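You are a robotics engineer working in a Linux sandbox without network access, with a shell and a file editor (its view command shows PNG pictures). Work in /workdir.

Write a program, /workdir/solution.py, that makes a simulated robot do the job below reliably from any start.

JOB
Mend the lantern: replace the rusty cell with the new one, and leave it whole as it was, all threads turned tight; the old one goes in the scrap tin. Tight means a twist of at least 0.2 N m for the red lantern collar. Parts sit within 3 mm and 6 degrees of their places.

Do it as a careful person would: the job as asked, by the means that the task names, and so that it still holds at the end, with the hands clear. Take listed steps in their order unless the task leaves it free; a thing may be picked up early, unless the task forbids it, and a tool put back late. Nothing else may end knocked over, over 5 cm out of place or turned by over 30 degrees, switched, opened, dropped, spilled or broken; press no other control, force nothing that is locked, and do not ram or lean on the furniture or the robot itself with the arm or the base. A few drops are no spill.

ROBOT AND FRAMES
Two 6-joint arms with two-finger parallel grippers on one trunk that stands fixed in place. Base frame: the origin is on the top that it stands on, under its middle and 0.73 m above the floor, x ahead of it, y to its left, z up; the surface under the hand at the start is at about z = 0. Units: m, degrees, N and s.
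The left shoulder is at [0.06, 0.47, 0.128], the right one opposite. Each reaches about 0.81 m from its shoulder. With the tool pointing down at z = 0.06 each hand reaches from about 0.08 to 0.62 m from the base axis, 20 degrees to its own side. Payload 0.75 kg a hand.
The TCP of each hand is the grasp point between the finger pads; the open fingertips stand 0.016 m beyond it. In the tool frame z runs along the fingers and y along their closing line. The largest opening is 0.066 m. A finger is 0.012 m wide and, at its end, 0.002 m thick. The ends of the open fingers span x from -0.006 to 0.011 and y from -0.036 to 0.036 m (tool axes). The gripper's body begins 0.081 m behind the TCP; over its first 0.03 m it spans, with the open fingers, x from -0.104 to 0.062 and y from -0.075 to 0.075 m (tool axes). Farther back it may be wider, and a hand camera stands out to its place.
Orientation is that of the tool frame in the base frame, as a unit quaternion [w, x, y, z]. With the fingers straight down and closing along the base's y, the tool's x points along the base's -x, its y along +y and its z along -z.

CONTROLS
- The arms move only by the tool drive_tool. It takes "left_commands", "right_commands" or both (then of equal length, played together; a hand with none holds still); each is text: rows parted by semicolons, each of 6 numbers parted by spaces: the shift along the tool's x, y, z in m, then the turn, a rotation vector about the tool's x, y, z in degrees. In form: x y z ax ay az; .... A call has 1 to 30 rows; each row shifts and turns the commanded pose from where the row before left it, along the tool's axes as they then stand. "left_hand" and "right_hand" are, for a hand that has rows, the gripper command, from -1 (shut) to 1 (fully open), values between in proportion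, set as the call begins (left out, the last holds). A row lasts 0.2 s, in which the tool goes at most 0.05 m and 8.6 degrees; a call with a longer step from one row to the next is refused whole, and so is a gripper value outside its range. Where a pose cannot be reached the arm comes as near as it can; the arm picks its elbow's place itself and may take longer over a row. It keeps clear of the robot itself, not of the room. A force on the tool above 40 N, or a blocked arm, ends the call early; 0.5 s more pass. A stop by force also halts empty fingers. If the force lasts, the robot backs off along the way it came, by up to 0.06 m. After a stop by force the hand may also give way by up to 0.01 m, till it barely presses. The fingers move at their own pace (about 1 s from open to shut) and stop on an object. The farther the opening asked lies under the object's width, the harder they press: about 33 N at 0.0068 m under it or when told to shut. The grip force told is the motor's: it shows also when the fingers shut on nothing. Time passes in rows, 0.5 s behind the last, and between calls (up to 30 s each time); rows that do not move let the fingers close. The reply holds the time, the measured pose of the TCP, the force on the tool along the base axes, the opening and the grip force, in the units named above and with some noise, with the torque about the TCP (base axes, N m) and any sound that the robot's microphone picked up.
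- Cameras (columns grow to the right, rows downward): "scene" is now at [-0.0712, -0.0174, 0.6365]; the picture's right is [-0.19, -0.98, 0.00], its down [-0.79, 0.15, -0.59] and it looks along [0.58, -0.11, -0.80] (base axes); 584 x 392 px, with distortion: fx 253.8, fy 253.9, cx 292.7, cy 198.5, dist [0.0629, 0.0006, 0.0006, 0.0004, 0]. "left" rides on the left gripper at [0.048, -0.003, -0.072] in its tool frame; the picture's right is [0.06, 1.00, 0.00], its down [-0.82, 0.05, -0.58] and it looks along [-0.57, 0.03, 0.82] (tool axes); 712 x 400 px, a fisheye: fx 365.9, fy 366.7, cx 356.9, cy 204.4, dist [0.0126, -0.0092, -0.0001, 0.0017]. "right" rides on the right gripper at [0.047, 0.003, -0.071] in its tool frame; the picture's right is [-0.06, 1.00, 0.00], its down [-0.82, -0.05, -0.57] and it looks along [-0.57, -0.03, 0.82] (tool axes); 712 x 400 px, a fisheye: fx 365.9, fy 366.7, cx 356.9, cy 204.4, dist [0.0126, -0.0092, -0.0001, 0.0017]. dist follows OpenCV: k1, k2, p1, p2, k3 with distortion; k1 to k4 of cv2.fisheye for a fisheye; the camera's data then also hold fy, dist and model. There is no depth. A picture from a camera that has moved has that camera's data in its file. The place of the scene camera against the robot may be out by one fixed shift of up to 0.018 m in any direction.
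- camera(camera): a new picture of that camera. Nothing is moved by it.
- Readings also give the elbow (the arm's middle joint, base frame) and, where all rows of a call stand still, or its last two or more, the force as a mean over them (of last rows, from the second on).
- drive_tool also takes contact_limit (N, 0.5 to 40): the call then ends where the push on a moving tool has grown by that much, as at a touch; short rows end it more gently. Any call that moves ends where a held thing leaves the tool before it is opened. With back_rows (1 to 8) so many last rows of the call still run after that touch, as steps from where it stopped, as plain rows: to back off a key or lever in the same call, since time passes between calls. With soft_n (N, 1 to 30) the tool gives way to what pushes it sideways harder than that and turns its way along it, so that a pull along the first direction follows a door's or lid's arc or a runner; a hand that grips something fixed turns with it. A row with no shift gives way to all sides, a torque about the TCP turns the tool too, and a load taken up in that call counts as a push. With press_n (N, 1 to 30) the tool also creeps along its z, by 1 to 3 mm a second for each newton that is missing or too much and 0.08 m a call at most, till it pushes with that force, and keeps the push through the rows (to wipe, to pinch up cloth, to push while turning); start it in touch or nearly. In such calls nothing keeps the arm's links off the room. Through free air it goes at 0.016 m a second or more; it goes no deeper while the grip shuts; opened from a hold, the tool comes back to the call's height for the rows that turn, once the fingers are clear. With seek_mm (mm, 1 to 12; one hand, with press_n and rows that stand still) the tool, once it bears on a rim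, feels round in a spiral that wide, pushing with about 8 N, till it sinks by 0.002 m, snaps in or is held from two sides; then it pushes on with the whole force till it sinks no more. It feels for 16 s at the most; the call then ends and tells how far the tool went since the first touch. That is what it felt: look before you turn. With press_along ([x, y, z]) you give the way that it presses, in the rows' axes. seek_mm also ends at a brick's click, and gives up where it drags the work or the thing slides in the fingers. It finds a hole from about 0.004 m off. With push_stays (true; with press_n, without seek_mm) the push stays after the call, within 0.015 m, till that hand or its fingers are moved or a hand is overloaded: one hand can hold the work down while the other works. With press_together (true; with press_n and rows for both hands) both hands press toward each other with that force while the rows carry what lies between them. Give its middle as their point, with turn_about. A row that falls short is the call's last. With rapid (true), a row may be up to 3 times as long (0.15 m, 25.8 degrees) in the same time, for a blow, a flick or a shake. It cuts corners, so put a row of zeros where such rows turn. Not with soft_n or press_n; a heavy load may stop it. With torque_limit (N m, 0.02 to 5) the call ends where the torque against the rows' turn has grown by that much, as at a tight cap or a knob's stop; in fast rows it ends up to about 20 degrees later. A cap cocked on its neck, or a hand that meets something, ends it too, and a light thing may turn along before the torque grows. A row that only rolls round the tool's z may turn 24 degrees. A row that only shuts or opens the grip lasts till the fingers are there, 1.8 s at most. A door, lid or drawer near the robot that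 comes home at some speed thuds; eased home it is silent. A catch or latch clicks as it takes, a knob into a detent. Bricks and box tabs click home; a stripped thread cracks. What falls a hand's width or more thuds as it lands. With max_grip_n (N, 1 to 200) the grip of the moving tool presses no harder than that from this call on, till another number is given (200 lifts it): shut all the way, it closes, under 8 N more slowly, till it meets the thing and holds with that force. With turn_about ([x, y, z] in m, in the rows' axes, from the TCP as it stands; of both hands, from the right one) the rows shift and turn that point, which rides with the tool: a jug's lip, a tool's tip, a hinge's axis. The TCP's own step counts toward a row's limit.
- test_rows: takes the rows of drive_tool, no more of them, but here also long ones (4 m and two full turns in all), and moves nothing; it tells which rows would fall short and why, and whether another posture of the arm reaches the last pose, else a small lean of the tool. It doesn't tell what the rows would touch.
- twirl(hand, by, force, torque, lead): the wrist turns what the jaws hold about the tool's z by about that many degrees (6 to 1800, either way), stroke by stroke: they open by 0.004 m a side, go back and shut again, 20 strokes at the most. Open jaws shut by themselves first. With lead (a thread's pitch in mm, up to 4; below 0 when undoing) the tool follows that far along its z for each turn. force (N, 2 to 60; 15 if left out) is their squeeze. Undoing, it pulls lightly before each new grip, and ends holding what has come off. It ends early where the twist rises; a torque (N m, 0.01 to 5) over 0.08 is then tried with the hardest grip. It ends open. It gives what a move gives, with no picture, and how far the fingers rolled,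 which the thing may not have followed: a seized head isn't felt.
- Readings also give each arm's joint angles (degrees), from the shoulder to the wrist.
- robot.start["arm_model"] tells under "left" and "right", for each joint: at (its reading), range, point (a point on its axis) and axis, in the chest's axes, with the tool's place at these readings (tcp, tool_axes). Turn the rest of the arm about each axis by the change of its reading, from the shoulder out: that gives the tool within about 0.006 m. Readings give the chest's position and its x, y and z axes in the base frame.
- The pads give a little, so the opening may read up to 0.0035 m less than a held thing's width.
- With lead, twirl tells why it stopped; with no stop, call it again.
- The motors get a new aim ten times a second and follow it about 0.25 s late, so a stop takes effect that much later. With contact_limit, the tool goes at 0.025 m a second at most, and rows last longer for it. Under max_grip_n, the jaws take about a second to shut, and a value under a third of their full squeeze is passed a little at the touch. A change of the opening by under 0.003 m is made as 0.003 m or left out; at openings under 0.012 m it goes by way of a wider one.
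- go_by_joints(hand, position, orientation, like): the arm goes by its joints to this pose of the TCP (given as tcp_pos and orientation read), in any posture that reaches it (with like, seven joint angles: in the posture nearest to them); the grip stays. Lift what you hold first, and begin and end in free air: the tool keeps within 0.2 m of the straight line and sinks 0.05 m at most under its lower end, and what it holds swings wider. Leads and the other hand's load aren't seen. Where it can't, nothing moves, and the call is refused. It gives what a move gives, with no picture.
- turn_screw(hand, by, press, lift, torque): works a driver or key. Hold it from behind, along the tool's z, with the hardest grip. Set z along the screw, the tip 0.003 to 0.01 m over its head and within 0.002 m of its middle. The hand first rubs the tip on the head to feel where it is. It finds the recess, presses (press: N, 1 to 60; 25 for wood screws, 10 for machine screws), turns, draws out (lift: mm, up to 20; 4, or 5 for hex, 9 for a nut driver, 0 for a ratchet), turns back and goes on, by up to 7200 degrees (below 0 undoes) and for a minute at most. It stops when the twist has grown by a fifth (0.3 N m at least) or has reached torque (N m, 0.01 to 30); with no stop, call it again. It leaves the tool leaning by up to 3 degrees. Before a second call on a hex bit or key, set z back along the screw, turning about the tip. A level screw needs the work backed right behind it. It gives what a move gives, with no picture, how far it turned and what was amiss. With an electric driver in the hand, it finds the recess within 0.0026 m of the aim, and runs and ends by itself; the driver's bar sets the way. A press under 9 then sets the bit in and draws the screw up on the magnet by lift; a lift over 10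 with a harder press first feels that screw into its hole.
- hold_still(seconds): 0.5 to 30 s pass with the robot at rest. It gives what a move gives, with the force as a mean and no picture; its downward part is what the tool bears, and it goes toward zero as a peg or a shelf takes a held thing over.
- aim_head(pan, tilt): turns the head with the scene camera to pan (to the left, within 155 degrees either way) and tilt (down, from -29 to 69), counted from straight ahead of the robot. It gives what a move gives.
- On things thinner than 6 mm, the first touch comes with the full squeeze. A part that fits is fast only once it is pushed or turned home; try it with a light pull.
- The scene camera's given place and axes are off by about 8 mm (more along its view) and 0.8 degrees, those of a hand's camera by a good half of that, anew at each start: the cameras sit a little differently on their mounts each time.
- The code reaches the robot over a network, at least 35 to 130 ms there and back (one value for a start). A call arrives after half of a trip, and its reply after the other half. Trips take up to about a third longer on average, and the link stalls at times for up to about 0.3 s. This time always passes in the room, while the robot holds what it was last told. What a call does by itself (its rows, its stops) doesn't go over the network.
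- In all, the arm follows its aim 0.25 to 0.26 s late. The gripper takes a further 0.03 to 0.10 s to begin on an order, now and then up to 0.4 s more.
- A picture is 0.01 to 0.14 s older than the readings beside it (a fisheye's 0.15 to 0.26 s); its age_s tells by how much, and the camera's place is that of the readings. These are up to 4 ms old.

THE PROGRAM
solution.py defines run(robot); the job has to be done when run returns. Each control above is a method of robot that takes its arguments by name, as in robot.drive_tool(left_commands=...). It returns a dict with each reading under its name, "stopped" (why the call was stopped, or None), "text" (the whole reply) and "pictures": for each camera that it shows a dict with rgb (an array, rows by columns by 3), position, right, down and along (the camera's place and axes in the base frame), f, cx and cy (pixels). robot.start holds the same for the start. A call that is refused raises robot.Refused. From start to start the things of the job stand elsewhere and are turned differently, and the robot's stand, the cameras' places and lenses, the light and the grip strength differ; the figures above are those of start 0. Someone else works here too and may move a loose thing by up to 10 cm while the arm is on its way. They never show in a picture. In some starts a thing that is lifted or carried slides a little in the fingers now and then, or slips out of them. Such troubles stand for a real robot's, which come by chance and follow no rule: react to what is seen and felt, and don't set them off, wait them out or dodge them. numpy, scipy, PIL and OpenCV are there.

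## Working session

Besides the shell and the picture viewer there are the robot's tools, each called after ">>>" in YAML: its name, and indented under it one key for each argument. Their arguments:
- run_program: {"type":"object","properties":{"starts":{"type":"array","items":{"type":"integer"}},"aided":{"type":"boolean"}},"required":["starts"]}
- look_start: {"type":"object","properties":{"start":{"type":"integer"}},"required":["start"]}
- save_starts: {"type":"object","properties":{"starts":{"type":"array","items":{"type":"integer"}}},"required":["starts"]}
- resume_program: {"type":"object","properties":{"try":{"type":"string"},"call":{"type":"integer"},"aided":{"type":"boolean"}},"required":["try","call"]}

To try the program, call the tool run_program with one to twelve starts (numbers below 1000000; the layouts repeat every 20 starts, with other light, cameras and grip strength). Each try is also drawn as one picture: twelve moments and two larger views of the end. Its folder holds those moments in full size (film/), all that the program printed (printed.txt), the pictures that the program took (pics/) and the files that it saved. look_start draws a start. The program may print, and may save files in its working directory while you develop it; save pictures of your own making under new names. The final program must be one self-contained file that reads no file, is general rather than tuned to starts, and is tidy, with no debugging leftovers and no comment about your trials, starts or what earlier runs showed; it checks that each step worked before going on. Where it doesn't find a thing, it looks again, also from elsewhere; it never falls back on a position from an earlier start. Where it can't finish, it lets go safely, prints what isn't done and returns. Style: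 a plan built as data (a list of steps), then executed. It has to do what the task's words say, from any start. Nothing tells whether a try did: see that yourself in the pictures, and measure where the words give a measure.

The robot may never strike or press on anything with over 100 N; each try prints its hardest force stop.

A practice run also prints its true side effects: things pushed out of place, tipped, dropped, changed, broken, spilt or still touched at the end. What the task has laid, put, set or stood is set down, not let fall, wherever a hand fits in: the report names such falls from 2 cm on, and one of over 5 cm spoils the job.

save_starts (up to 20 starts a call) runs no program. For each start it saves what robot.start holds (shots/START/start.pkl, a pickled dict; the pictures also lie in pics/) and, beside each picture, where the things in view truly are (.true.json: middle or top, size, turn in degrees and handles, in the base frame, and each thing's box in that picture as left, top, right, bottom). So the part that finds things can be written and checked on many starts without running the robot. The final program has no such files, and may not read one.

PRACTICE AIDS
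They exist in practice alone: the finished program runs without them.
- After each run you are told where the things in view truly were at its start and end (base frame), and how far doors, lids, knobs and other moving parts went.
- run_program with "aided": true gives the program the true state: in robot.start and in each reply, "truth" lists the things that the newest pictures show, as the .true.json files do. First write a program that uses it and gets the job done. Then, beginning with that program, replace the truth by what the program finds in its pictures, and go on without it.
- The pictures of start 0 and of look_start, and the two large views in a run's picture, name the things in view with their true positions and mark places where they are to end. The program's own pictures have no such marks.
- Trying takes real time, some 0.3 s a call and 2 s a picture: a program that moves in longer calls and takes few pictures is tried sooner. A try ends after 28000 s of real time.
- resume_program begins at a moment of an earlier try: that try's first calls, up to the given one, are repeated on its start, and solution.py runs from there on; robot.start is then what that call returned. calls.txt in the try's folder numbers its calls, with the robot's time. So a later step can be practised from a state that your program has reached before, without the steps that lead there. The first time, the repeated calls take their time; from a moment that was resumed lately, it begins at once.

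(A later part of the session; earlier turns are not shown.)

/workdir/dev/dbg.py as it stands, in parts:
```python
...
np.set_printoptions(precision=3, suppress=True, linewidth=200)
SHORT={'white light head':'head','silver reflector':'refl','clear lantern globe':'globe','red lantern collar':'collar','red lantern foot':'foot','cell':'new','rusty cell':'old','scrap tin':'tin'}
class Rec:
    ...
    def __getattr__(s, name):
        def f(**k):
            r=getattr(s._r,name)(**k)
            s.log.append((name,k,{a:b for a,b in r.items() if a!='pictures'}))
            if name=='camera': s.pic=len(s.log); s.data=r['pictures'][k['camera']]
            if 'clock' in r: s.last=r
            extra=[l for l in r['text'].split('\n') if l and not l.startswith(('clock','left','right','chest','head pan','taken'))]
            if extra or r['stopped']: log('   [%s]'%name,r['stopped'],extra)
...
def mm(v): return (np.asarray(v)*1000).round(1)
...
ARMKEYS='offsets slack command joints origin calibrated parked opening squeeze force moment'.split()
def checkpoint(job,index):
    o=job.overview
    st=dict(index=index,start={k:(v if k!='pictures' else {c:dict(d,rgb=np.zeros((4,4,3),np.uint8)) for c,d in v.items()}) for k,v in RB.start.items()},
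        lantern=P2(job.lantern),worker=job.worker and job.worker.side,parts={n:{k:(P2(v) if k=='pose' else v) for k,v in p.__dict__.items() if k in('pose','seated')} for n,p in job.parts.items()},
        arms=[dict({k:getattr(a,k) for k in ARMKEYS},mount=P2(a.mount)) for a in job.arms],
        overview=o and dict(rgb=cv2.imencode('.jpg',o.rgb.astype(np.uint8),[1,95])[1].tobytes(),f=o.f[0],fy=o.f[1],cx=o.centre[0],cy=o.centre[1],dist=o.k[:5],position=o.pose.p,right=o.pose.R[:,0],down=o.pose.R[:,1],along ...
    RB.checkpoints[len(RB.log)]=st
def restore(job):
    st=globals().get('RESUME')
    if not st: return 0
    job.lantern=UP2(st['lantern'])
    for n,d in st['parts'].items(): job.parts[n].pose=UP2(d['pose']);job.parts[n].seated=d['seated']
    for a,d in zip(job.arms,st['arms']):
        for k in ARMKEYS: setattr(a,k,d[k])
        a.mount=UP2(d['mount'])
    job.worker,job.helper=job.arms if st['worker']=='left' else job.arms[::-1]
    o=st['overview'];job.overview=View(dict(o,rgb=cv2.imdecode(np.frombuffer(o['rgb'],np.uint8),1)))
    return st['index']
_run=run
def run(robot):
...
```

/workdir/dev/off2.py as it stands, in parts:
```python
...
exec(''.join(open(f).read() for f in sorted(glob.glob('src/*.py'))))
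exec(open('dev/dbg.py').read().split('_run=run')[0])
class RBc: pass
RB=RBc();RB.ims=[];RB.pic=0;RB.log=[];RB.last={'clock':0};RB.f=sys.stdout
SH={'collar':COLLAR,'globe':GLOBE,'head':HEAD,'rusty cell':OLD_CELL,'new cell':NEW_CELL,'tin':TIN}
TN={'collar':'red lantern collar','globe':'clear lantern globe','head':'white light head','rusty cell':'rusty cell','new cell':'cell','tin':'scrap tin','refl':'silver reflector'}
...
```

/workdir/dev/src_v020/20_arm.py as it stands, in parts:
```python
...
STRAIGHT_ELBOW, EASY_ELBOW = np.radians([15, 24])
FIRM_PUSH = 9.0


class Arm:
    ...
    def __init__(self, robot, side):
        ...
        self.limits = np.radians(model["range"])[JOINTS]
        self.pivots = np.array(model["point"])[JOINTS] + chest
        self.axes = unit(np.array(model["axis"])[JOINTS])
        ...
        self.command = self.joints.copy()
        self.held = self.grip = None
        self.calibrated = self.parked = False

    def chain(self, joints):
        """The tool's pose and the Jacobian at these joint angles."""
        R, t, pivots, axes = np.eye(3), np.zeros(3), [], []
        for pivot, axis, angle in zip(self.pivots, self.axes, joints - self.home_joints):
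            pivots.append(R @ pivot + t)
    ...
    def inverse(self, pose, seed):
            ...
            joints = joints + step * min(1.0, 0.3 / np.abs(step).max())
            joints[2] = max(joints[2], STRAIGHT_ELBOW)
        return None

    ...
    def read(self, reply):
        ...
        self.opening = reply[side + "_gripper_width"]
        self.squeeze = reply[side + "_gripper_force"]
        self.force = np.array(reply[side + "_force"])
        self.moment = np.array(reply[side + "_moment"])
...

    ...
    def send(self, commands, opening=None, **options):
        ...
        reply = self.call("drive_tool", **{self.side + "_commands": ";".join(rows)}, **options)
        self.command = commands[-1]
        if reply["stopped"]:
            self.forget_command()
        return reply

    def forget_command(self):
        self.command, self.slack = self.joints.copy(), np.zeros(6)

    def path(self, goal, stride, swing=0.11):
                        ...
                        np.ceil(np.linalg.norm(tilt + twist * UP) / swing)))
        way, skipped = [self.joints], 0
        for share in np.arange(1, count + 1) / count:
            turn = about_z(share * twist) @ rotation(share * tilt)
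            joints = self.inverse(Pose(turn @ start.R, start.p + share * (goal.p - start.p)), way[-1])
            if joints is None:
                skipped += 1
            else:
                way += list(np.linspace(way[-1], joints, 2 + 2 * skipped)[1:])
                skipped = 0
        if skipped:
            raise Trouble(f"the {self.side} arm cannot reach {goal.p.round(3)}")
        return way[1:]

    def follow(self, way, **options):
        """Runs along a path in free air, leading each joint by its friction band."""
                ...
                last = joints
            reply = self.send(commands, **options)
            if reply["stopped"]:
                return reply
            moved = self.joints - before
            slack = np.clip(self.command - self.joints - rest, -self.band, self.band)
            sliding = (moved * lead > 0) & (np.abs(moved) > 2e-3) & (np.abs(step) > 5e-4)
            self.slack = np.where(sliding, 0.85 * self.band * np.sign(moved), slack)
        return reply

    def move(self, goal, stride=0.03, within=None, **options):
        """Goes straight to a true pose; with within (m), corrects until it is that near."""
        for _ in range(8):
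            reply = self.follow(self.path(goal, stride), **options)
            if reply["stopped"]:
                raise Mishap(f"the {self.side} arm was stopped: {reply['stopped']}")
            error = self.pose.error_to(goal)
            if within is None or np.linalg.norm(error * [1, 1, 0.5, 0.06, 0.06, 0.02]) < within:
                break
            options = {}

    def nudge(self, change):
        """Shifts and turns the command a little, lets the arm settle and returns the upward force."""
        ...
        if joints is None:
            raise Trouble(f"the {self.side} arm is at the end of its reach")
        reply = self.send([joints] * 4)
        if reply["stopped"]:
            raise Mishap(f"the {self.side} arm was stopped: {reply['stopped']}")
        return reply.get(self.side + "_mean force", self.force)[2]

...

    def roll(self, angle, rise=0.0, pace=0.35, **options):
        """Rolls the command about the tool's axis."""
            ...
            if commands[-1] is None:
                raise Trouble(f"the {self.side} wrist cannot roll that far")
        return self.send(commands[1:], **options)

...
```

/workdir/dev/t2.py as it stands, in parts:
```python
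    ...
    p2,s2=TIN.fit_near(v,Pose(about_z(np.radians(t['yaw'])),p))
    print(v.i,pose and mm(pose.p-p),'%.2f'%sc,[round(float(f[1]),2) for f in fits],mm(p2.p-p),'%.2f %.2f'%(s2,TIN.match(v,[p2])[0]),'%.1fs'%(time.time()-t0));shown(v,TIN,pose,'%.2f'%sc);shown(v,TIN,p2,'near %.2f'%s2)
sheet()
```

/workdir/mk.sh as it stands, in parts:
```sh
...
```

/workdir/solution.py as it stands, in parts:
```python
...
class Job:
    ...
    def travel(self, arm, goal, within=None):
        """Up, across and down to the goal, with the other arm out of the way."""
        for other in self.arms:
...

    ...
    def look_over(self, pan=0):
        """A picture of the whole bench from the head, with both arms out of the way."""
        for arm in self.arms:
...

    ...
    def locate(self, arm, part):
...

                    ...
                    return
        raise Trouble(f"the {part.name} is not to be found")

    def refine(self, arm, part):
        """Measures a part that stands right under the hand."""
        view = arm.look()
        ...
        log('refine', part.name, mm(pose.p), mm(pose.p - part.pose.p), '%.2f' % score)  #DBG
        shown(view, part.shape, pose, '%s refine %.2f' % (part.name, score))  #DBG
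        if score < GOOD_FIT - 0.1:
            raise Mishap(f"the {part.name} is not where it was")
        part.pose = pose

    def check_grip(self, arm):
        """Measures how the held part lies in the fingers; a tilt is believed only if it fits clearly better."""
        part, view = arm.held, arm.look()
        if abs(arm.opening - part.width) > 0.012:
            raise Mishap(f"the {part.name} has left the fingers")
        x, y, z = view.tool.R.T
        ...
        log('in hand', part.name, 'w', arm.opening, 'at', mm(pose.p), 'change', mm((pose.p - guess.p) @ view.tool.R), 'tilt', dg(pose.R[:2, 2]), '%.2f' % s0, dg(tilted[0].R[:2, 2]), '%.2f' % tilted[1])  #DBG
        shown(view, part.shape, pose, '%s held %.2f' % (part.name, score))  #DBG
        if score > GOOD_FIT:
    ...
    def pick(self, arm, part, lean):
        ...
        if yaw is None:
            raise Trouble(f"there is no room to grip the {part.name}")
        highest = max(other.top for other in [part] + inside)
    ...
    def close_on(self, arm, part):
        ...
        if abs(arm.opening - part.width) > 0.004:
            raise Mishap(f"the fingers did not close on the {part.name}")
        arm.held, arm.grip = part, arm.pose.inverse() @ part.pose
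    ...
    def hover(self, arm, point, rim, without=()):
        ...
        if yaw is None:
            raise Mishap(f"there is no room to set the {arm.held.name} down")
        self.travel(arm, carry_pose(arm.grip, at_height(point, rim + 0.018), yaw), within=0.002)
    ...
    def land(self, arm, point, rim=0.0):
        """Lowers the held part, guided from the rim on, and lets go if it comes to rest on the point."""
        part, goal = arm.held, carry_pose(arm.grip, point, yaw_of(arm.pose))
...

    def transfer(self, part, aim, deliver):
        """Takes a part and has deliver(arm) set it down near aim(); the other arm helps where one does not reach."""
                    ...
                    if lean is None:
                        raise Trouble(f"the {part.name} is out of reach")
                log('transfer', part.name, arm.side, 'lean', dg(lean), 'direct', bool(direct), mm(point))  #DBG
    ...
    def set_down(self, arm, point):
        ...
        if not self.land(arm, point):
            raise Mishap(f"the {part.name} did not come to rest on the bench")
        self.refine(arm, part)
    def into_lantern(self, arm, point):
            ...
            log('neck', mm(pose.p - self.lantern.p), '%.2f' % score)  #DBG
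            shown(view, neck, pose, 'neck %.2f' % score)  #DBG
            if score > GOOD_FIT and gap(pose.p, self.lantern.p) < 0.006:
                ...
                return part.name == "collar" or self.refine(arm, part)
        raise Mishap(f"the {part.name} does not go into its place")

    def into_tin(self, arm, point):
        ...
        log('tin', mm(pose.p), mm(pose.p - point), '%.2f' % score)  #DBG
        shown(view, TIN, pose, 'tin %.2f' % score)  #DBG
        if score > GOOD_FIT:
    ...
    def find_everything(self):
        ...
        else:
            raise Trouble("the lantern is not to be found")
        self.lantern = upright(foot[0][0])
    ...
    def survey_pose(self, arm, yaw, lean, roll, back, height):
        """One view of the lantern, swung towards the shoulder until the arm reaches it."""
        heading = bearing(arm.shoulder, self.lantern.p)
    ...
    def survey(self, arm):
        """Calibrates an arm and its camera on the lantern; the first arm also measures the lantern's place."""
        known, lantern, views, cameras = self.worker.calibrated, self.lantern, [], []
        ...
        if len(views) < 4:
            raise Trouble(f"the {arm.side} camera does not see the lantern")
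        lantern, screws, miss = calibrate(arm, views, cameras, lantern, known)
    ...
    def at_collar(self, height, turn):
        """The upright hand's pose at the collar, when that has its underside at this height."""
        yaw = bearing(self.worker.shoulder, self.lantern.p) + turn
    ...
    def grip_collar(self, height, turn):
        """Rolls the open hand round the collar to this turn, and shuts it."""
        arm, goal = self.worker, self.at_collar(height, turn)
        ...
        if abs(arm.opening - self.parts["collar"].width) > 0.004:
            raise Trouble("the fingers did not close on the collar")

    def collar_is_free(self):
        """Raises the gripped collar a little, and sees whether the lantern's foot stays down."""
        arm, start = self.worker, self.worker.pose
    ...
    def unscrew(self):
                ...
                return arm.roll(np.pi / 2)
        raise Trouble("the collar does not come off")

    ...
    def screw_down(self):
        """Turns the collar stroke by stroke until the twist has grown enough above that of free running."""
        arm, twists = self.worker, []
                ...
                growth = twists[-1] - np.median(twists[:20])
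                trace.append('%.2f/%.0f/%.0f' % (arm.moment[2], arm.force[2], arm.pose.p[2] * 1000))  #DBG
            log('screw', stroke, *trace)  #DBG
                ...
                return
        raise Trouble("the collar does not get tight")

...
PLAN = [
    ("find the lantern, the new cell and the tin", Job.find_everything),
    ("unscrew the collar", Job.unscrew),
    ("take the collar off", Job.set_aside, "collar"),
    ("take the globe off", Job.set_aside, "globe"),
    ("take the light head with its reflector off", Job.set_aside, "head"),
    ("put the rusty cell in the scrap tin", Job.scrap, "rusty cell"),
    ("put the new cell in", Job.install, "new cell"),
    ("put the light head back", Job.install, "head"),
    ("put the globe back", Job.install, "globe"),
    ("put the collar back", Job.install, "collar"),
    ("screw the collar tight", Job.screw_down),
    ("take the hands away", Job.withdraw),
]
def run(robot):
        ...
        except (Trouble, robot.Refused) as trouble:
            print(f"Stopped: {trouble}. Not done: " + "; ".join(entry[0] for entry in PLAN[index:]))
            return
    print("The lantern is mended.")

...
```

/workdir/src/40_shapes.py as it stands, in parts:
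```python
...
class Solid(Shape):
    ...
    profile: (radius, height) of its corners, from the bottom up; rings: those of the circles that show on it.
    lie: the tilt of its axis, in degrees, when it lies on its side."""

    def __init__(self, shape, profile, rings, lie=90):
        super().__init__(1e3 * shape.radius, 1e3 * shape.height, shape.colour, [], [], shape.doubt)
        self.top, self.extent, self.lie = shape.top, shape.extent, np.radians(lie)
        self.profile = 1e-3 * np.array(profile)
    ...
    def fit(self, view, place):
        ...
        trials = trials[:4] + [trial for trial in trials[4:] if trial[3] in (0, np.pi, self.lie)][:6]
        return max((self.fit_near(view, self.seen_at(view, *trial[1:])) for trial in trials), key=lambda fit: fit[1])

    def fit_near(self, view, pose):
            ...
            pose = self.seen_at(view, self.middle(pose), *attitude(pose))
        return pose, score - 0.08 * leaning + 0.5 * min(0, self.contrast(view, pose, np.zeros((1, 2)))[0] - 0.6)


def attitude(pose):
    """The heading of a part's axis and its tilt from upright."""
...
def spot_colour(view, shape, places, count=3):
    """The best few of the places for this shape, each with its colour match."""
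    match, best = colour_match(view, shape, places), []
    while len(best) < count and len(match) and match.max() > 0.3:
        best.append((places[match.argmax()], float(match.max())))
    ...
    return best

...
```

```bash
cd /workdir; python - <<'EOF'
s=open('src/40_shapes.py').read()
s=s.replace('''        return max((self.fit_near(view, self.seen_at(view, *trial[1:])) for trial in trials), key=lambda fit: fit[1])
''','''        pose, score = best(self.fit_near(view, self.seen_at(view, *trial[1:])) for trial in trials)
        heading, tilt = attitude(pose)
        flipped = self.lie if abs(tilt - self.lie) < 0.01 else np.pi - tilt
        return best([(pose, score), self.fit_near(view, self.seen_at(view, self.middle(pose), heading + np.pi, flipped))])
''')
s=s.replace('''def attitude(pose):''','''def best(fits):
    return max(fits, key=lambda fit: fit[1], default=(None, 0.0))


def attitude(pose):''')
s=s.replace('''    match, best = colour_match(view, shape, places), []
    while len(best) < count and len(match) and match.max() > 0.3:
        best.append((places[match.argmax()], float(match.max())))
        match = match * (np.linalg.norm(places - best[-1][0], axis=1) > 1.2 * shape.radius)
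    return best''','''    match, spots = colour_match(view, shape, places), []
    while len(spots) < count and len(match) and match.max() > 0.3:
        spots.append((places[match.argmax()], float(match.max())))
        match = match * (np.linalg.norm(places - spots[-1][0], axis=1) > 1.2 * shape.radius)
    return spots''')
open('src/40_shapes.py','w').write(s)
EOF
cat > dev/upr.py <<'EOF'
exec(open('dev/off2.py').read())
import re
for d in sorted(glob.glob('runs/018_*'))[int(sys.argv[1])::2]:
    run=d[5:];L=open(d+'/notes.txt').read().split('\n');want={}
    for l in L:
        m=re.match(r'#(\d+) t\d+ recognise (.*?) \[(.*?)\]',l)
        if m: want[int(m[1])]=(m[2],np.array(m[3].split(),float)/1000)
    out=[]
    for v in views(run,list(want)):
        n,p=want[v.i]
        for k in ([n] if n!='tin' else [])+{'tin':['globe'],'globe':['head'],'head':['globe']}.get(n,[]):
            S=FALLEN[SH[k]];sp=spot_colour(v,S,bench_grid(p,.04,.004),1)
            if not sp: out.append('%s/%s none'%(n[:3],k[:3]));continue
            pose,sc=S.fit(v,sp[0][0])
            out.append('%s%s t%d %.2f'%(n[:3],'' if k==n else '/'+k[:3],dg(attitude(pose)[1]),sc))
    print(run[-2:],' | '.join(out))
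EOF
python dev/upr.py 0 > /tmp/a.txt & python dev/upr.py 1; wait; cat /tmp/a.txt; python - <<'EOF'
import pickle,glob
for d in sorted(glob.glob('/workdir/runs/020_*')):
    st,lg,V=pickle.load(open(d+'/log.pkl','rb'))
    for i,(n,k,r) in enumerate(lg):
        if r.get('stopped') and 'left the tool' not in r['stopped']: print(d[-2:],i+1,r['stopped'][:70],r['left_joint angles'][:2],r['left_elbow'],r['left_tcp_pos'])
EOF
```

```text
21 new t0 0.59 | tin/glo t92 0.39 | hea t101 0.11 | hea/glo t66 0.38 | hea t180 0.42 | hea/glo t0 0.76 | hea t4 0.38 | hea/glo t2 0.57 | hea t166 0.34 | hea/glo t0 0.76 | hea t101 0.29 | hea/glo t48 0.07 | hea t101 0.20 | hea/glo t92 0.38 | hea t101 0.53 | hea/glo t92 0.26 | hea t29 0.39 | hea/glo t0 0.81 | hea t101 0.54 | hea/glo t92 0.24 | hea t101 0.14 | hea/glo t92 0.04 | hea t101 0.21 | hea/glo t92 0.36
24 new t180 0.72 | tin/glo t92 0.36 | rus t0 0.77 | rus t1 0.74 | new t180 0.71 | hea t0 0.64 | hea/glo t92 0.26 | glo t0 0.84 | glo/hea t180 0.34 | col t0 0.91
26 new t177 0.84 | tin/glo t92 0.59 | new t178 0.82 | new t180 0.64 | hea t0 0.59 | hea/glo t20 0.28 | glo t0 0.79 | glo/hea t161 0.26 | col t0 0.88
28 new t180 0.67 | tin/glo t92 0.26 | rus t0 0.74 | rus t0 0.63 | new t178 0.73 | hea t0 0.61 | hea/glo t22 0.30 | glo t0 0.71 | glo/hea t180 0.28 | col t0 0.89
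30 new t180 0.67 | tin/glo t92 0.53 | new t180 0.64 | hea t0 0.75 | hea/glo t21 0.27 | glo t0 0.89 | glo/hea t32 0.40 | col t0 0.87
36 new t178 0.85 | tin/glo t75 0.43 | rus t0 0.75 | rus t0 0.79 | new t178 0.85 | hea t0 0.64 | hea/glo t23 0.29 | glo t0 0.89 | glo/hea t166 0.36 | glo t0 0.79 | glo/hea t0 0.35 | col t0 0.89
20 new t178 0.78 | tin/glo t92 0.32 | rus t0 0.60 | rus t0 0.61 | new t178 0.76 | hea t0 0.53 | hea/glo t34 0.36 | glo t0 0.68 | glo/hea t23 0.30 | col t0 0.90
22 new t178 0.69 | tin/glo t92 0.35 | rus t0 0.70 | rus t1 0.81 | new t1 0.75 | hea t0 0.45 | hea/glo t17 0.31 | glo t0 0.82 | glo/hea t31 0.42 | col t0 0.82
25 new t180 0.67 | tin/glo t92 0.28 | rus t1 0.76 | rus t0 0.76 | new t178 0.76 | hea t0 0.51 | hea/glo t13 0.31 | glo t0 0.68 | glo/hea t29 0.35 | col t0 0.94
27 new t178 0.73 | tin/glo t92 0.37
29 new t0 0.64 | tin/glo t92 0.39 | rus t1 0.83 | rus t0 0.84 | new t180 0.64 | hea t0 0.56 | hea/glo t92 0.28 | glo t0 0.68 | glo/hea t180 0.36 | col t0 0.93
31 new t180 0.74 | tin/glo t92 0.39 | rus t0 0.76 | rus t0 0.76 | new t180 0.68 | hea t0 0.59 | hea/glo t23 0.35 | glo t0 0.74 | glo/hea t164 0.28 | col t0 0.90
44 166 stopped in row 9 (left hand): the arm was blocked (upper arm on someth [61.3, -60.9] [-0.052, 0.6749, 0.3259] [0.1298, 0.4227, 0.2061]
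47 172 stopped in row 8 (left hand): the arm was blocked (upper arm on someth [47.3, -58.5] [-0.092, 0.6352, 0.3361] [0.1441, 0.4068, 0.2074]
52 142 stopped in row 6 (left hand): the force on the tool passed its limit a [-22.3, -2.9] [0.1009, 0.4871, 0.4311] [0.3731, 0.5832, 0.1666]
```

```bash
cd /workdir; python - <<'EOF'
s=open('src/40_shapes.py').read()
s=s.replace('''    lie: the tilt of its axis, in degrees, when it lies on its side."""

    def __init__(self, shape, profile, rings, lie=90):''','''    lie: the tilt of its axis, in degrees, when it lies on its side.
    capped: its top face, unlike its underside, lacks the part's colour."""

    def __init__(self, shape, profile, rings, lie=90, capped=False):''')
s=s.replace("self.top, self.extent, self.lie = shape.top, shape.extent, np.radians(lie)","self.top, self.extent, self.lie, self.capped = shape.top, shape.extent, np.radians(lie), capped")
s=s.replace('''        return pose, score - 0.08 * leaning + 0.5 * min(0, self.contrast(view, pose, np.zeros((1, 2)))[0] - 0.6)
''','''        contrast = self.contrast(view, pose, np.zeros((1, 2)))[0]
        return pose, score - 0.08 * leaning - 0.5 * max(0, 0.6 - contrast) - 0.4 * self.wrong_end(view, pose)

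    def wrong_end(self, view, pose):
        """How far the colour of the end that faces the eye speaks against this pose."""
        if not self.capped:
            return 0.0
        top = pose.local(view.pose.p)[2] > 0
        face = pose.apply(bench_grid(top * self.height * UP, 0.005, 0.005))
        return abs(sample(colour_map(view, self.colour), view.pixels(face)).mean() - (not top))
''')
s=s.replace("[(16, 0), (16, 67.5), (12, 67.5)]),","[(16, 0), (16, 67.5)], capped=True),")
open('src/40_shapes.py','w').write(s)

s=open('src/20_arm.py').read()
s=s.replace('''FIRM_PUSH = 9.0
''','''MOST_BACKWARD, LEAST_WRIST = np.radians([-27, 12])
FIRM_PUSH = 9.0
''')
s=s.replace('''        self.pivots = np.array''','''        self.limits[1, 0], self.limits[4, 0] = MOST_BACKWARD, LEAST_WRIST
        self.pivots = np.array''')
s=s.replace('''        way, skipped = [self.joints], 0
        for share in np.arange(1, count + 1) / count:
            turn = about_z(share * twist) @ rotation(share * tilt)
            joints = self.inverse(Pose(turn @ start.R, start.p + share * (goal.p - start.p)), way[-1])
            if joints is None:
                skipped += 1
            else:
                way += list(np.linspace(way[-1], joints, 2 + 2 * skipped)[1:])
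                skipped = 0
        if skipped:
            raise Trouble(f"the {self.side} arm cannot reach {goal.p.round(3)}")
        return way[1:]
''','''        way = [self.joints]
        for share in np.arange(1, count + 1) / count:
            turn = about_z(share * twist) @ rotation(share * tilt)
            joints = self.inverse(Pose(turn @ start.R, start.p + share * (goal.p - start.p)), way[-1])
            if joints is not None:
                way += self.rows_between(way[-1], joints)
        if joints is None:
            raise Mishap(f"the {self.side} arm cannot reach {goal.p.round(3)}")
        return way[1:]

    def rows_between(self, start, end):
        """Joint angles from start to end, in steps that are short enough for a row."""
        speeds = [self.chain(joints)[1] @ (end - start) for joints in (start, (start + end) / 2, end)]
        rows = np.linalg.norm(np.reshape(speeds, (3, 2, 3)), axis=2) / [0.036, 0.12]
        return list(np.linspace(start, end, 2 + int(max(rows.max(), np.abs(end - start).max() / 0.2)))[1:])
''')
s=s.replace('''            joints[2] = max(joints[2], STRAIGHT_ELBOW)
''','''            joints[2], joints[4] = max(joints[2], STRAIGHT_ELBOW), max(joints[4], 0.5 * LEAST_WRIST)
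''')
s=s.replace('''        self.command = commands[-1]
        if reply["stopped"]:
            self.forget_command()
        return reply

    def forget_command(self):
        self.command, self.slack = self.joints.copy(), np.zeros(6)
''','''        self.command = commands[-1]
        if reply["stopped"]:
            self.command, self.slack = self.joints.copy(), np.zeros(6)
            raise Mishap(f"the {self.side} arm was {reply['stopped'].split(';')[0]}")
        return reply
''')
s=s.replace('''    def follow(self, way, **options):''','''    def follow(self, way):''')
s=s.replace('''            reply = self.send(commands, **options)
            if reply["stopped"]:
                return reply
''','''            self.send(commands)
''')
s=s.replace('''np.sign(moved), slack)
        return reply
''','''np.sign(moved), slack)
''')
s=s.replace('''    def move(self, goal, stride=0.03, within=None, **options):''','''    def move(self, goal, stride=0.03, within=None):''')
s=s.replace('''            reply = self.follow(self.path(goal, stride), **options)
            if reply["stopped"]:
                raise Mishap(f"the {self.side} arm was stopped: {reply['stopped']}")
''','''            self.follow(self.path(goal, stride))
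''')
s=s.replace('''                break
            options = {}
''','''                break
''')
s=s.replace('''            raise Trouble(f"the {self.side} arm is at the end of its reach")
        reply = self.send([joints] * 4)
        if reply["stopped"]:
            raise Mishap(f"the {self.side} arm was stopped: {reply['stopped']}")
        return reply.get(self.side + "_mean force", self.force)[2]''','''            raise Mishap(f"the {self.side} arm is at the end of its reach")
        return self.send([joints] * 4).get(self.side + "_mean force", self.force)[2]''')
s=s.replace("def roll(self, angle, rise=0.0, pace=0.35, **options):","def roll(self, angle, rise=0.0, pace=0.35):")
s=s.replace('''                raise Trouble(f"the {self.side} wrist cannot roll that far")
        return self.send(commands[1:], **options)''','''                raise Mishap(f"the {self.side} wrist cannot roll that far")
        self.send(commands[1:])''')
s=s.replace('''        self.held = self.grip = None

    def look(self):''','''        self.held = self.grip = None

    def holds(self):
        """Whether the part that was gripped is still between the fingers."""
        return self.held is not None and abs(self.opening - self.held.width) < 0.012

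    def look(self):''')
s=s.replace('''        self.squeeze = reply[side + "_gripper_force"]
''','''        self.squeeze = reply[side + "_gripper_force"]  #DBG
''')
open('src/20_arm.py','w').write(s)
EOF
grep -n "stopped" src/20_arm.py; python - <<'EOF'
import pickle,glob,collections
c=collections.Counter()
for d in sorted(glob.glob('/workdir/runs/01[4-9]_*')):
    try: st,lg,V=pickle.load(open(d+'/log.pkl','rb'))
    except Exception as e: continue
    for i,(n,k,r) in enumerate(lg):
        if r.get('stopped'): c[r['stopped'][:150]]+=1
        for l in r.get('text','').split('\n'):
            if l and not l.startswith(('clock','left','right','chest','head pan','taken')): c['T '+l[:60]]+=1
for k,v in c.most_common(12): print(v,k)
EOF
```

```text
112:        if reply["stopped"]:
114:            raise Mishap(f"the {self.side} arm was {reply['stopped'].split(';')[0]}")
1 stopped in row 5 (left hand): the held thing left the tool; the commanded pose is now the measured one
1 T stopped in row 5 (left hand): the held thing left the tool; 
```

```bash
cd /workdir; rm src/60_job.py; cat > src/50_bench.py <<'EOF'


# ---------------------------------------------------------------- the bench and what is on it

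ON_BENCH, IN_LANTERN, IN_TIN, IN_HAND, LOST = "on the bench", "in the lantern", "in the tin", "in the hand", "lost"
PAD = np.array([0.0, 0.0, 0.008])
NECK_TOP, TIN_FLOOR = 0.056, 0.004
LOOK_HEIGHT = 0.16

# Points on the open fingers and on the gripper's body (tool frame).
HAND = 1e-3 * np.array([(x, side * y, z) for side in (1, -1)
                        for z, y, xs in ((16, 36, (-6, 9)), (0, 42, (-8, 12)), (-15, 49, (-13, 15)), (-30, 56, (-19, 18)),
                                         (-50, 66, (-25, 0, 22)), (-60, 15, (35, 70)))
                        for x in xs]
                       + [(x, y, -81) for x in np.linspace(-104, 62, 7) for y in np.linspace(-75, 75, 6)])


class Part:
    """A loose thing. Heights in m: of its underside when seated in the lantern, of what it has to pass
    over on the way there, and of the pads above its underside; width is that between the pads."""

    def __init__(self, name, shape, place, seat=0.0, rim=0.0, hold=0.0, width=0.0):
        self.name, self.shape, self.place = name, shape, place
        self.seat, self.rim, self.hold, self.width = seat, rim, hold, width
        self.pose = None
        self.fallen = False
        self.tilt = 0.0

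    @property
    def model(self):
        return FALLEN[self.shape] if self.fallen else self.shape

    @property
    def middle(self):
        return self.pose.apply(self.shape.height / 2 * UP)

    @property
    def top(self):
        return self.cylinder()[3]

    def cylinder(self):
        """The upright cylinder (x, y, radius, top) round it."""
        if not self.fallen:
            return *self.pose.p[:2], self.shape.extent, self.pose.p[2] + self.shape.top
        points = self.pose.apply(self.model.circles)
        return *self.middle[:2], np.linalg.norm((points - self.middle)[:, :2], axis=1).max(), points[:, 2].max()


def at_least(pose, height):
    return pose.shifted(max(0.0, height - pose.p[2]) * UP)


def grasp_pose(point, yaw, lean):
    """The hand's pose with the middle of its pads at this point."""
    pose = hand_pose(point, yaw, lean)
    return pose.shifted(-pose.R @ PAD)


def carry_pose(grip, point, yaw, tilt=0.0):
    """The hand's pose at which a part held like this has this tilt, and its underside's middle at the point."""
    R = hand_pose(point, yaw).R
    axis = R @ grip.R[:, 2]
    R = rotation(unit(np.cross(axis, UP)) * (np.arccos(np.clip(axis[2], -1, 1)) - tilt)) @ R
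    return Pose(R, point - R @ grip.p)


def least_lean(arm, *points):
    """The least lean with which the arm can work at all these points, or None."""
    for lean in np.radians([0, 10, 20, -15]):
        if all(arm.reaches(hand_pose(at_height(p + 0.01 * unit(p - arm.shoulder), LOOK_HEIGHT + 0.015),
                                     bearing(arm.shoulder, p), lean)) for p in points):
            return lean
    return None


class Bench:
    """What is known of the things on the bench, and where that leaves room."""

    def __init__(self):
        self.parts = {part.name: part for part in (
            Part("collar", COLLAR, IN_LANTERN, seat=0.051, rim=0.124, hold=0.022, width=0.057),
            Part("globe", GLOBE, IN_LANTERN, seat=0.059, rim=0.114, hold=0.038, width=0.0443),
            Part("head", HEAD, IN_LANTERN, seat=0.056, rim=0.078, hold=0.014, width=0.038),
            Part("rusty cell", OLD_CELL, IN_LANTERN, seat=0.008, rim=NECK_TOP, hold=0.059, width=0.0316),
            Part("new cell", NEW_CELL, ON_BENCH, seat=0.008, rim=NECK_TOP, hold=0.059, width=0.0316),
            Part("tin", TIN, ON_BENCH))}
        self.tin = self.parts["tin"]
        self.lantern = self.overview = None
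        self.clutter = np.zeros((0, 4))
        self.taken = []

    def at(self, place):
        return [part for part in self.parts.values() if part.place == place]

    def seat_pose(self, part):
        return upright(at_height(self.lantern.p, part.seat))

    def place_lantern(self, pose):
        self.lantern = pose
        for part in self.at(IN_LANTERN):
            part.pose = self.seat_pose(part)

    def bareness(self, places, span):
        """The share of bare wood round each of these places in the first picture from the head."""
        around = places[:, None] + bench_grid(np.zeros(3), span, span / 4)
        return sample(colour_map(self.overview, "wood"), self.overview.pixels(around)).mean(1)

    def map_clutter(self):
        """Notes the places that are taken by things which are no part of the job."""
        places = bench_grid([0.1, 0, 0], 0.7, 0.025)
        places = places[(places[:, 0] > -0.15) & (places[:, 0] < 0.65) & (self.room(places) > 0.06)]
        places = places[self.bareness(places, 0.012) < 0.3]
        self.clutter = np.c_[places[:, :2], np.tile([0.018, 0.2], (len(places), 1))]

    def obstacles(self, without=()):
        """Upright cylinders (x, y, radius, top) round everything that stands on the bench."""
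        found = [(*self.lantern.p[:2], radius, top) for radius, top in ((0.088, 0.013), (0.062, FOOT_TOP), (0.025, NECK_TOP))]
        return np.array(found + [part.cylinder() for part in self.parts.values()
                                 if part.pose is not None and part.place != IN_HAND and part not in without])

    def room(self, places, without=(), first=0):
        """The distance from each of these places to the nearest obstacle."""
        things = self.obstacles(without)[first:]
        return (np.linalg.norm(places[:, None, :2] - things[:, :2], axis=-1) - things[:, 2]).min(1)

    def clearance(self, pose, without=()):
        """The room round the open hand; one that leans far also has to mind the clutter."""
        points, things = pose.apply(HAND)[:, None], self.obstacles(without)
        if pose.R[2, 2] > -0.9:
            things = np.vstack([things, self.clutter])
        beside = np.linalg.norm(points[..., :2] - things[:, :2], axis=-1) - things[:, 2]
        return min(np.maximum(beside, points[..., 2] - things[:, 3]).min(), 4 * points[..., 2].min())

    def ceiling(self):
        """The height at which fingertips or a carried part pass over everything."""
        return max(self.obstacles()[:, 3].max(), 0.07) + 0.014

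    def lifted(self, arm, pose):
        """The pose, raised so far that the hand and its load pass over everything."""
        lowest = pose.apply(HAND)[:, 2].min()
        if arm.held:
            lowest = min(lowest, (pose @ arm.grip).apply(FALLEN[arm.held.shape].circles)[:, 2].min())
        return pose.shifted(max(0.0, self.ceiling() - lowest) * UP)

    def can_work(self, arm, pose, without=()):
        """Whether the hand has room at this pose, and reaches it from above."""
        return self.clearance(pose, without) > 0 and arm.reaches(pose) and arm.reaches(at_least(pose, LOOK_HEIGHT + 0.012))

    def best_yaw(self, arm, pose_at, point, without=(), liked=0.0):
        """The yaw at which pose_at(yaw) has the most room; liked is its best angle to the arm's plane."""
        heading = bearing(arm.shoulder, point)

        def merit(turn):
            return min(self.clearance(pose_at(heading + turn), without), 0.012) - 0.002 * abs(abs(turn) - liked)
        for turn in sorted(np.radians([0, -20, 20, -40, 40, -65, 65, -90, 90]), key=merit, reverse=True):
            if self.can_work(arm, pose_at(heading + turn), without):
                return heading + turn
        return None

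    def free_spot(self, part, arms):
        """A bare place on the bench that these arms reach well, away from the other things."""
        spots = bench_grid([0.27, 0, 0], 0.4, 0.02)
        spots = spots[(spots[:, 0] > 0.14) & (spots[:, 0] < 0.37)]
        room = np.min([self.room(spots, [part])] + [np.linalg.norm(spots - spot, axis=1) - 0.03 for spot in self.taken], 0)
        spans = np.array([np.linalg.norm((spots - arm.shoulder)[:, :2], axis=1) for arm in arms])
        cost = 8 * np.maximum((0.13 if part.fallen else 0.085) - room, 0) + 9 * (room < 0.035) \
            + 6 * np.maximum(spans.max(0) - 0.53, 0) + 10 * np.maximum(0.27 - spans.min(0), 0) \
            + 2 * np.maximum(0.9 - self.bareness(spots, 0.05), 0) \
            + 0.5 * np.linalg.norm(spots - self.lantern.p, axis=1) + 0.5 * np.abs(spots[:, 0] - 0.25)
        for spot in spots[np.argsort(cost)[:40]]:
            if all(least_lean(arm, spot) is not None for arm in arms):
                return spot
        raise Trouble(f"there is no free place for the {part.name}")

    def places_for(self, part, middle, span, step):
        """The places in this square where the part could be."""
        places = bench_grid(at_height(middle, 0.0), span, step)
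        places = places[(places[:, 0] > 0.03) & (places[:, 0] < 0.55) & (np.abs(places[:, 1]) < 0.48)]
        if self.lantern:
            places = places[np.abs(self.lantern.local(places)[:, :2]).max(1) > 0.06]
        if part and part.fallen:
            places = places[self.room(places, [part], first=2) > 0.005]
        return places

    def vantage(self, arm, point, yaw):
        """A pose from which the hand's camera sees this point of the bench, or None."""
        for back, lean in ((0.06, 0), (0.09, 0), (0.1, 10), (0.13, 20), (0.17, 25), (0.22, 30), (0.0, -15), (-0.04, -25)):
            pose = hand_pose(at_height(point, LOOK_HEIGHT) + about_z(yaw) @ [-back, 0, 0], yaw, np.radians(lean))
            pose = self.lifted(arm, pose)
            if abs(pose.p[1]) < abs(arm.shoulder[1]) + 0.03 and arm.reaches(pose.shifted(0.01 * UP)):
                return pose
        return None
EOF
cat > src/60_job.py <<'EOF'


# ---------------------------------------------------------------- the job

SQUEEZE = 25
PITCH, COLLAR_TIGHT, TIGHT_TWIST = 0.004, 0.038, 0.32
GOOD_FIT, SURE_FIT = 0.42, 0.5
MIDDLE_LEAN = np.radians(7)
AIMS = 1e-3 * np.array([(0, 0, 0), (0, 0, 0), (1.5, 0, 0), (-1.5, 0, 0), (0, 1.5, 0), (0, -1.5, 0)])

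# Views of the lantern for calibration: yaw, lean and roll in degrees, then distance and height in m.
SURVEY = [(0, 0, 0, 0.045, 0.17), (50, 0, 0, 0.04, 0.17), (50, 0, 0, 0.09, 0.22), (0, 20, 15, 0.09, 0.18),
          (-50, 0, 0, 0.04, 0.17), (-50, -12, -15, 0.02, 0.19), (0, 0, 0, 0.1, 0.16), (-10, 0, 0, 0.02, 0.2),
          (0, 10, -15, 0.07, 0.17), (90, 0, 0, 0.05, 0.17), (30, -15, 0, 0.0, 0.17), (-30, 25, 0, 0.11, 0.15)]


class Job:
    def __init__(self, robot):
        self.robot, self.bench = robot, Bench()
        self.worker, self.helper = self.arms = [Arm(robot, "left"), Arm(robot, "right")]
        self.twists = []

    # ---- getting about

    def rise(self, arm):
        goal = self.bench.lifted(arm, arm.pose) if self.bench.lantern else arm.pose
        if goal.p[2] > arm.pose.p[2] + 0.004:
            arm.move(goal, stride=0.008)

    def travel(self, arm, goal, within=None):
        """Up, across and down to the goal, with the other arm out of the way."""
        self.park(self.helper if arm is self.worker else self.worker)
        arm.parked = False
        above = self.bench.lifted(arm, goal)
        if gap(arm.pose.p, goal.p) > 0.015 or np.linalg.norm(arm.pose.error_to(goal)[3:]) > 0.2:
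            self.rise(arm)
            arm.move(above, stride=0.012 if arm.held else 0.03, within=within if above.p[2] < goal.p[2] + 0.004 else None)
        if np.abs(arm.pose.error_to(goal) * [1, 1, 1, 0.1, 0.1, 0.1]).max() > 0.003:
            arm.move(goal, stride=0.012, within=within)

    def park(self, arm):
        if not arm.parked:
            self.rise(arm)
            arm.move(hand_pose([0.32, 0.9 * arm.shoulder[1], 0.24], 0.0))
            arm.parked = True

    def arm_for(self, point):
        """The worker if it reaches this point, else the helper; calibrated."""
        arm = self.worker
        if least_lean(arm, point) is None and gap(point, self.helper.shoulder) < gap(point, arm.shoulder) + 0.1:
            arm = self.helper
        self.survey(arm)
        return arm

    # ---- calibrating

    def survey_pose(self, arm, yaw, lean, roll, back, height):
        """One view of the lantern, swung towards the shoulder until the arm reaches it."""
        centre = self.bench.lantern.p
        heading = bearing(arm.shoulder, centre)
        yaw, lean, roll = np.radians([yaw, lean, roll]) * [np.sign(arm.shoulder[1]), 1, 1] + [heading, 0, 0]
        pose = hand_pose(about_z(yaw) @ [-back, -np.tan(roll) * (height - 0.03), height], yaw, lean, roll)
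        for swing in np.radians(np.arange(0, 45, 5)):
            swung = self.bench.lifted(arm, Pose(rotation(swing * about_z(heading) @ [0, -1, 0]), centre) @ pose)
            if arm.reaches(swung.shifted(0.005 * UP)):
                return swung
        return None

    def survey(self, arm):
        """Calibrates an arm and its camera on the lantern; the first arm also measures the lantern's place."""
        if arm.calibrated:
            return
        bench, known, views, cameras, mount = self.bench, self.worker.calibrated, [], [], None
        for entry in SURVEY:
            pose = self.survey_pose(arm, *entry)
            if pose is None:
                continue
            self.travel(arm, pose)
            view = arm.look()
            if mount is None:
                mount = fit_mount(view, arm.given_mount)
                arm.mount = mount or arm.mount
                view.pose = view.tool @ arm.mount
            if not known and not views:
                bench.place_lantern(match_foot(view, bench.lantern.p) or bench.lantern)
            camera = fit_camera(view, bench.lantern)
            if camera is not None:
                views.append(view)
                cameras.append(camera)
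        if len(views) < 4:
            raise Mishap(f"the {arm.side} camera does not see the lantern")
        lantern, screws, miss = calibrate(arm, views, cameras, bench.lantern, known)
        log('calib', arm.side, len(views), screws, '%.2f' % miss, dg(arm.offsets), mm(arm.mount.p), mm(lantern.p), dg(rotation_vector(lantern.R)))  #DBG
        if screws < 5 or miss > 1.5:
            raise Mishap(f"the {arm.side} camera's views of the lantern do not agree")
        arm.calibrated = True
        if known:
            arm.origin = bench.lantern.p - lantern.p
        else:
            bench.place_lantern(lantern)

    # ---- finding things

    def look_over(self, pan=0):
        """A picture of the whole bench from the head, with both arms out of the way."""
        for arm in self.arms:
            self.park(arm)
        self.robot.aim_head(pan=pan, tilt=58)
        self.robot.hold_still(seconds=0.5)
        return self.aligned(View(self.robot.camera(camera="scene")["pictures"]["scene"]))

    def aligned(self, view):
        """The head's picture, with its camera shifted so that the lantern shows where it has been measured."""
        if self.worker.calibrated:
            centre = self.bench.lantern.p
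            for foot, _ in spot_colour(view, FOOT, bench_grid(centre, 0.06, 0.003), 1):
                view.pose = view.pose.shifted(centre - foot)
        return view

    def look_at(self, arm, point, turn=0.0):
        """A picture of this point from the hand's camera, or None where the arm does not get there."""
        vantage = self.bench.vantage(arm, point, bearing(arm.shoulder, point) + turn)
        if vantage is None:
            return None
        self.travel(arm, vantage)
        return arm.look()

    def hints(self, view, part):
        """Places at which the head's picture shows something like the part."""
        places = self.bench.places_for(part, [0.3, 0, 0], 0.48, 0.006)
        if part.fallen:
            places = places[(colour_match(self.bench.overview, part.model, places) < 0.25) | (self.bench.room(places) < 0.1)]
        return [place for place, _ in spot_colour(view, part.model, places, 4)]

    def recognise(self, arm, part, point, turn=0.0):
        """Looks for the part on the bench round this point, and notes its pose if it is there."""
        view = self.look_at(arm, point, turn)
        if view is None:
            return False
        spots = spot_colour(view, part.model, self.bench.places_for(part, point, 0.14, 0.004), 4)
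        pose, score = best(part.model.fit(view, place) for place, _ in spots)
        log('recognise', part.name, pose and (mm(pose.p), dg(attitude(pose))), '%.2f' % score)  #DBG
        shown(view, part.model, pose, '%s %.2f' % (part.name, score))  #DBG
        if score > GOOD_FIT:
            part.pose, part.place = pose, ON_BENCH
        return score > GOOD_FIT

    def guesses(self, part):
        """Where to look for a part, and from which side: where it was, then at the head's hints."""
        if part.place == ON_BENCH and part.pose is not None:
            yield from ((part.middle, turn) for turn in (0.0, 0.8, -0.8))
        for pan, turn in ((0, 0.0), (20, 0.8), (-20, -0.8)):
            yield from ((place, turn) for place in self.hints(self.look_over(pan), part))

    def locate(self, part, arm=None):
        """Finds a part on the bench, standing or else fallen; returns the arm that has seen it."""
        for fallen in sorted({part.fallen, part.shape in FALLEN}):
            part.fallen = fallen
            for point, turn in self.guesses(part):
                finder = arm or self.arm_for(point)
                if self.recognise(finder, part, point, turn):
                    self.settle_attitude(finder, part)
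                    return finder
        raise Trouble(f"the {part.name} is not to be found")

    def settle_attitude(self, arm, part):
        """Looks at one end of a lying part to tell which it is, and notes when a part stands upright."""
        heading, tilt = attitude(part.pose)
        if part.fallen and tilt > 0.01:
            turn = wrapped(heading - bearing(arm.shoulder, part.middle), np.pi) if tilt < 3 else 0.6
            self.recognise(arm, part, part.middle, turn)
        if part.fallen and attitude(part.pose)[1] < 0.1:
            part.fallen, part.pose = False, upright(at_height(part.middle, 0.0))

    def fit_standing(self, view, part, pose):
        """The pose near this one at which the part stands, and its score."""
        sunk = part.place != ON_BENCH and part.seat < NECK_TOP - 0.01
        span = 0.01 if part.place == ON_BENCH else 0.005
        return fit_shape(view, part.shape, pose, on_level(span), NECK_TOP - part.seat if sunk else -1.0)

    def refine(self, arm, part):
        """Measures a part that stands right under the hand."""
        view = arm.look()
        pose, score = self.fit_standing(view, part, part.pose)
        log('refine', part.name, mm(pose.p), mm(pose.p - part.pose.p), '%.2f' % score)  #DBG
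        shown(view, part.shape, pose, '%s refine %.2f' % (part.name, score))  #DBG
        if score < GOOD_FIT - 0.1:
            self.doubt(part)
            raise Mishap(f"the {part.name} is not where it was")
        part.pose = pose

    def doubt(self, part):
        """Notes that a part may have fallen over; unless it was on the bench, it may be anywhere."""
        part.fallen = True
        if part.place != ON_BENCH:
            part.place, part.pose = LOST, self.bench.seat_pose(part).shifted(0.02 * UP)

    def shows_in_tin(self, view, part):
        floor = self.bench.tin.pose.apply(bench_grid(0.02 * UP, 0.032, 0.004) * [1.4, 1, 1])
        share = sample(colour_map(view, part.shape.colour), view.pixels(floor)).mean()
        log('in tin?', '%.2f' % share)  #DBG
        return share > 0.06

    def seek(self, part):
        """Finds a lost part: in its seat, in the tin or on the bench."""
        view = self.look_at(self.worker, self.bench.lantern.p)
        pose, score = self.fit_standing(view, part, self.bench.seat_pose(part))
        log('in seat?', part.name, mm(pose.p - self.bench.lantern.p), '%.2f' % score)  #DBG
        shown(view, part.shape, pose, '%s seat? %.2f' % (part.name, score))  #DBG
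        if score > SURE_FIT:
            part.place, part.pose, part.fallen = IN_LANTERN, pose, False
            return
        if part.shape is OLD_CELL:
            tin = self.bench.tin
            if self.shows_in_tin(self.locate(tin).look(), part):
                part.place, part.pose, part.fallen = IN_TIN, upright(at_height(tin.pose.p, TIN_FLOOR)), False
                return
        self.locate(part)

    def check_grip(self, arm):
        """Measures how the held part lies in the fingers; a tilt is believed only if it fits clearly better."""
        part, view = arm.held, arm.look()
        if not arm.holds():
            raise Mishap(f"the {part.name} has left the fingers")
        x, y, z = view.tool.R.T
        guess = view.tool @ arm.grip
        pivot = np.r_[np.cross(y, guess.p - view.tool.apply(PAD)), y]
        shifts = [free(x, 0.003, 0.002), free(z, 0.008, 0.002), free(y, 0, 0.0005)]
        pose, score = fit_shape(view, part.model, guess, shifts)
        s0 = score  #DBG
        for start, freedoms in ((guess.shifted(-0.014 * UP), shifts), (guess, shifts + [(pivot, 0.1, 0.04)])):
            other = fit_shape(view, part.model, start, freedoms)
            if other[1] > score + part.shape.doubt:
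                pose, score = other
        log('in hand', part.name, 'w', arm.opening, 'at', mm(pose.p), 'change', mm((pose.p - guess.p) @ view.tool.R), 'tilt', dg(attitude(pose)), '%.2f %.2f' % (s0, score))  #DBG
        shown(view, part.model, pose, '%s held %.2f' % (part.name, score))  #DBG
        if score > GOOD_FIT:
            arm.grip = view.tool.inverse() @ pose
        return view

    # ---- taking

    def pick(self, arm, part, lean):
        """Takes a part that stands upright."""
        def pose_at(yaw):
            return grasp_pose(part.pose.p + part.hold * UP, yaw, lean)

        stack = self.bench.at(IN_LANTERN) if part.place == IN_LANTERN else [part]
        yaw = self.bench.best_yaw(arm, pose_at, part.pose.p, stack)
        if yaw is None:
            raise Trouble(f"there is no room to grip the {part.name}")
        highest = max(other.top for other in stack)
        self.travel(arm, at_least(pose_at(yaw), highest + 0.03), within=0.002)
        if part.place == ON_BENCH or part.shape is not COLLAR:
            self.refine(arm, part)
        arm.move(at_least(pose_at(yaw), min(highest + 0.024, pose_at(yaw).p[2] + 0.03)), stride=0.008)
        part.tilt = 0.0
        self.grasp(arm, part, pose_at(yaw))

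    def grasp(self, arm, part, pose):
        """Feels down to the pose, shuts the fingers on the part and lifts it."""
        if not arm.lower(pose, touch=6.0) or arm.pose.p[2] < pose.p[2] + 0.004:
            arm.set_opening(0, max_grip_n=SQUEEZE)
        log('closed', part.name, arm.opening, arm.squeeze, mm(arm.pose.p))  #DBG
        if abs(arm.opening - part.width) > 0.004:
            self.doubt(part)
            raise Mishap(f"the fingers did not close on the {part.name}")
        source, part.place = part.place, IN_HAND
        arm.held, arm.grip = part, arm.pose.inverse() @ part.pose
        arm.grip.p[1] -= arm.grip.apply(part.pose.local(pose.apply(PAD)) * UP)[1]
        if source == IN_LANTERN:
            arm.move(arm.pose.shifted((part.rim + 0.008 - part.seat) * UP), stride=0.005)
        self.rise(arm)
        view = self.check_grip(arm)
        if source == IN_LANTERN and self.bench.parts["head"].place == IN_LANTERN and not self.head_shows(view):
            self.land(arm, part.pose.p, IN_LANTERN, part.rim)
            raise Mishap(f"the light head came along with the {part.name}")

    def head_shows(self, view):
        """Whether the head's white flange covers the black neck."""
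        centre = self.bench.lantern.p
        angles = bearing(centre, view.pose.p) + np.linspace(-0.6, 0.6, 9)
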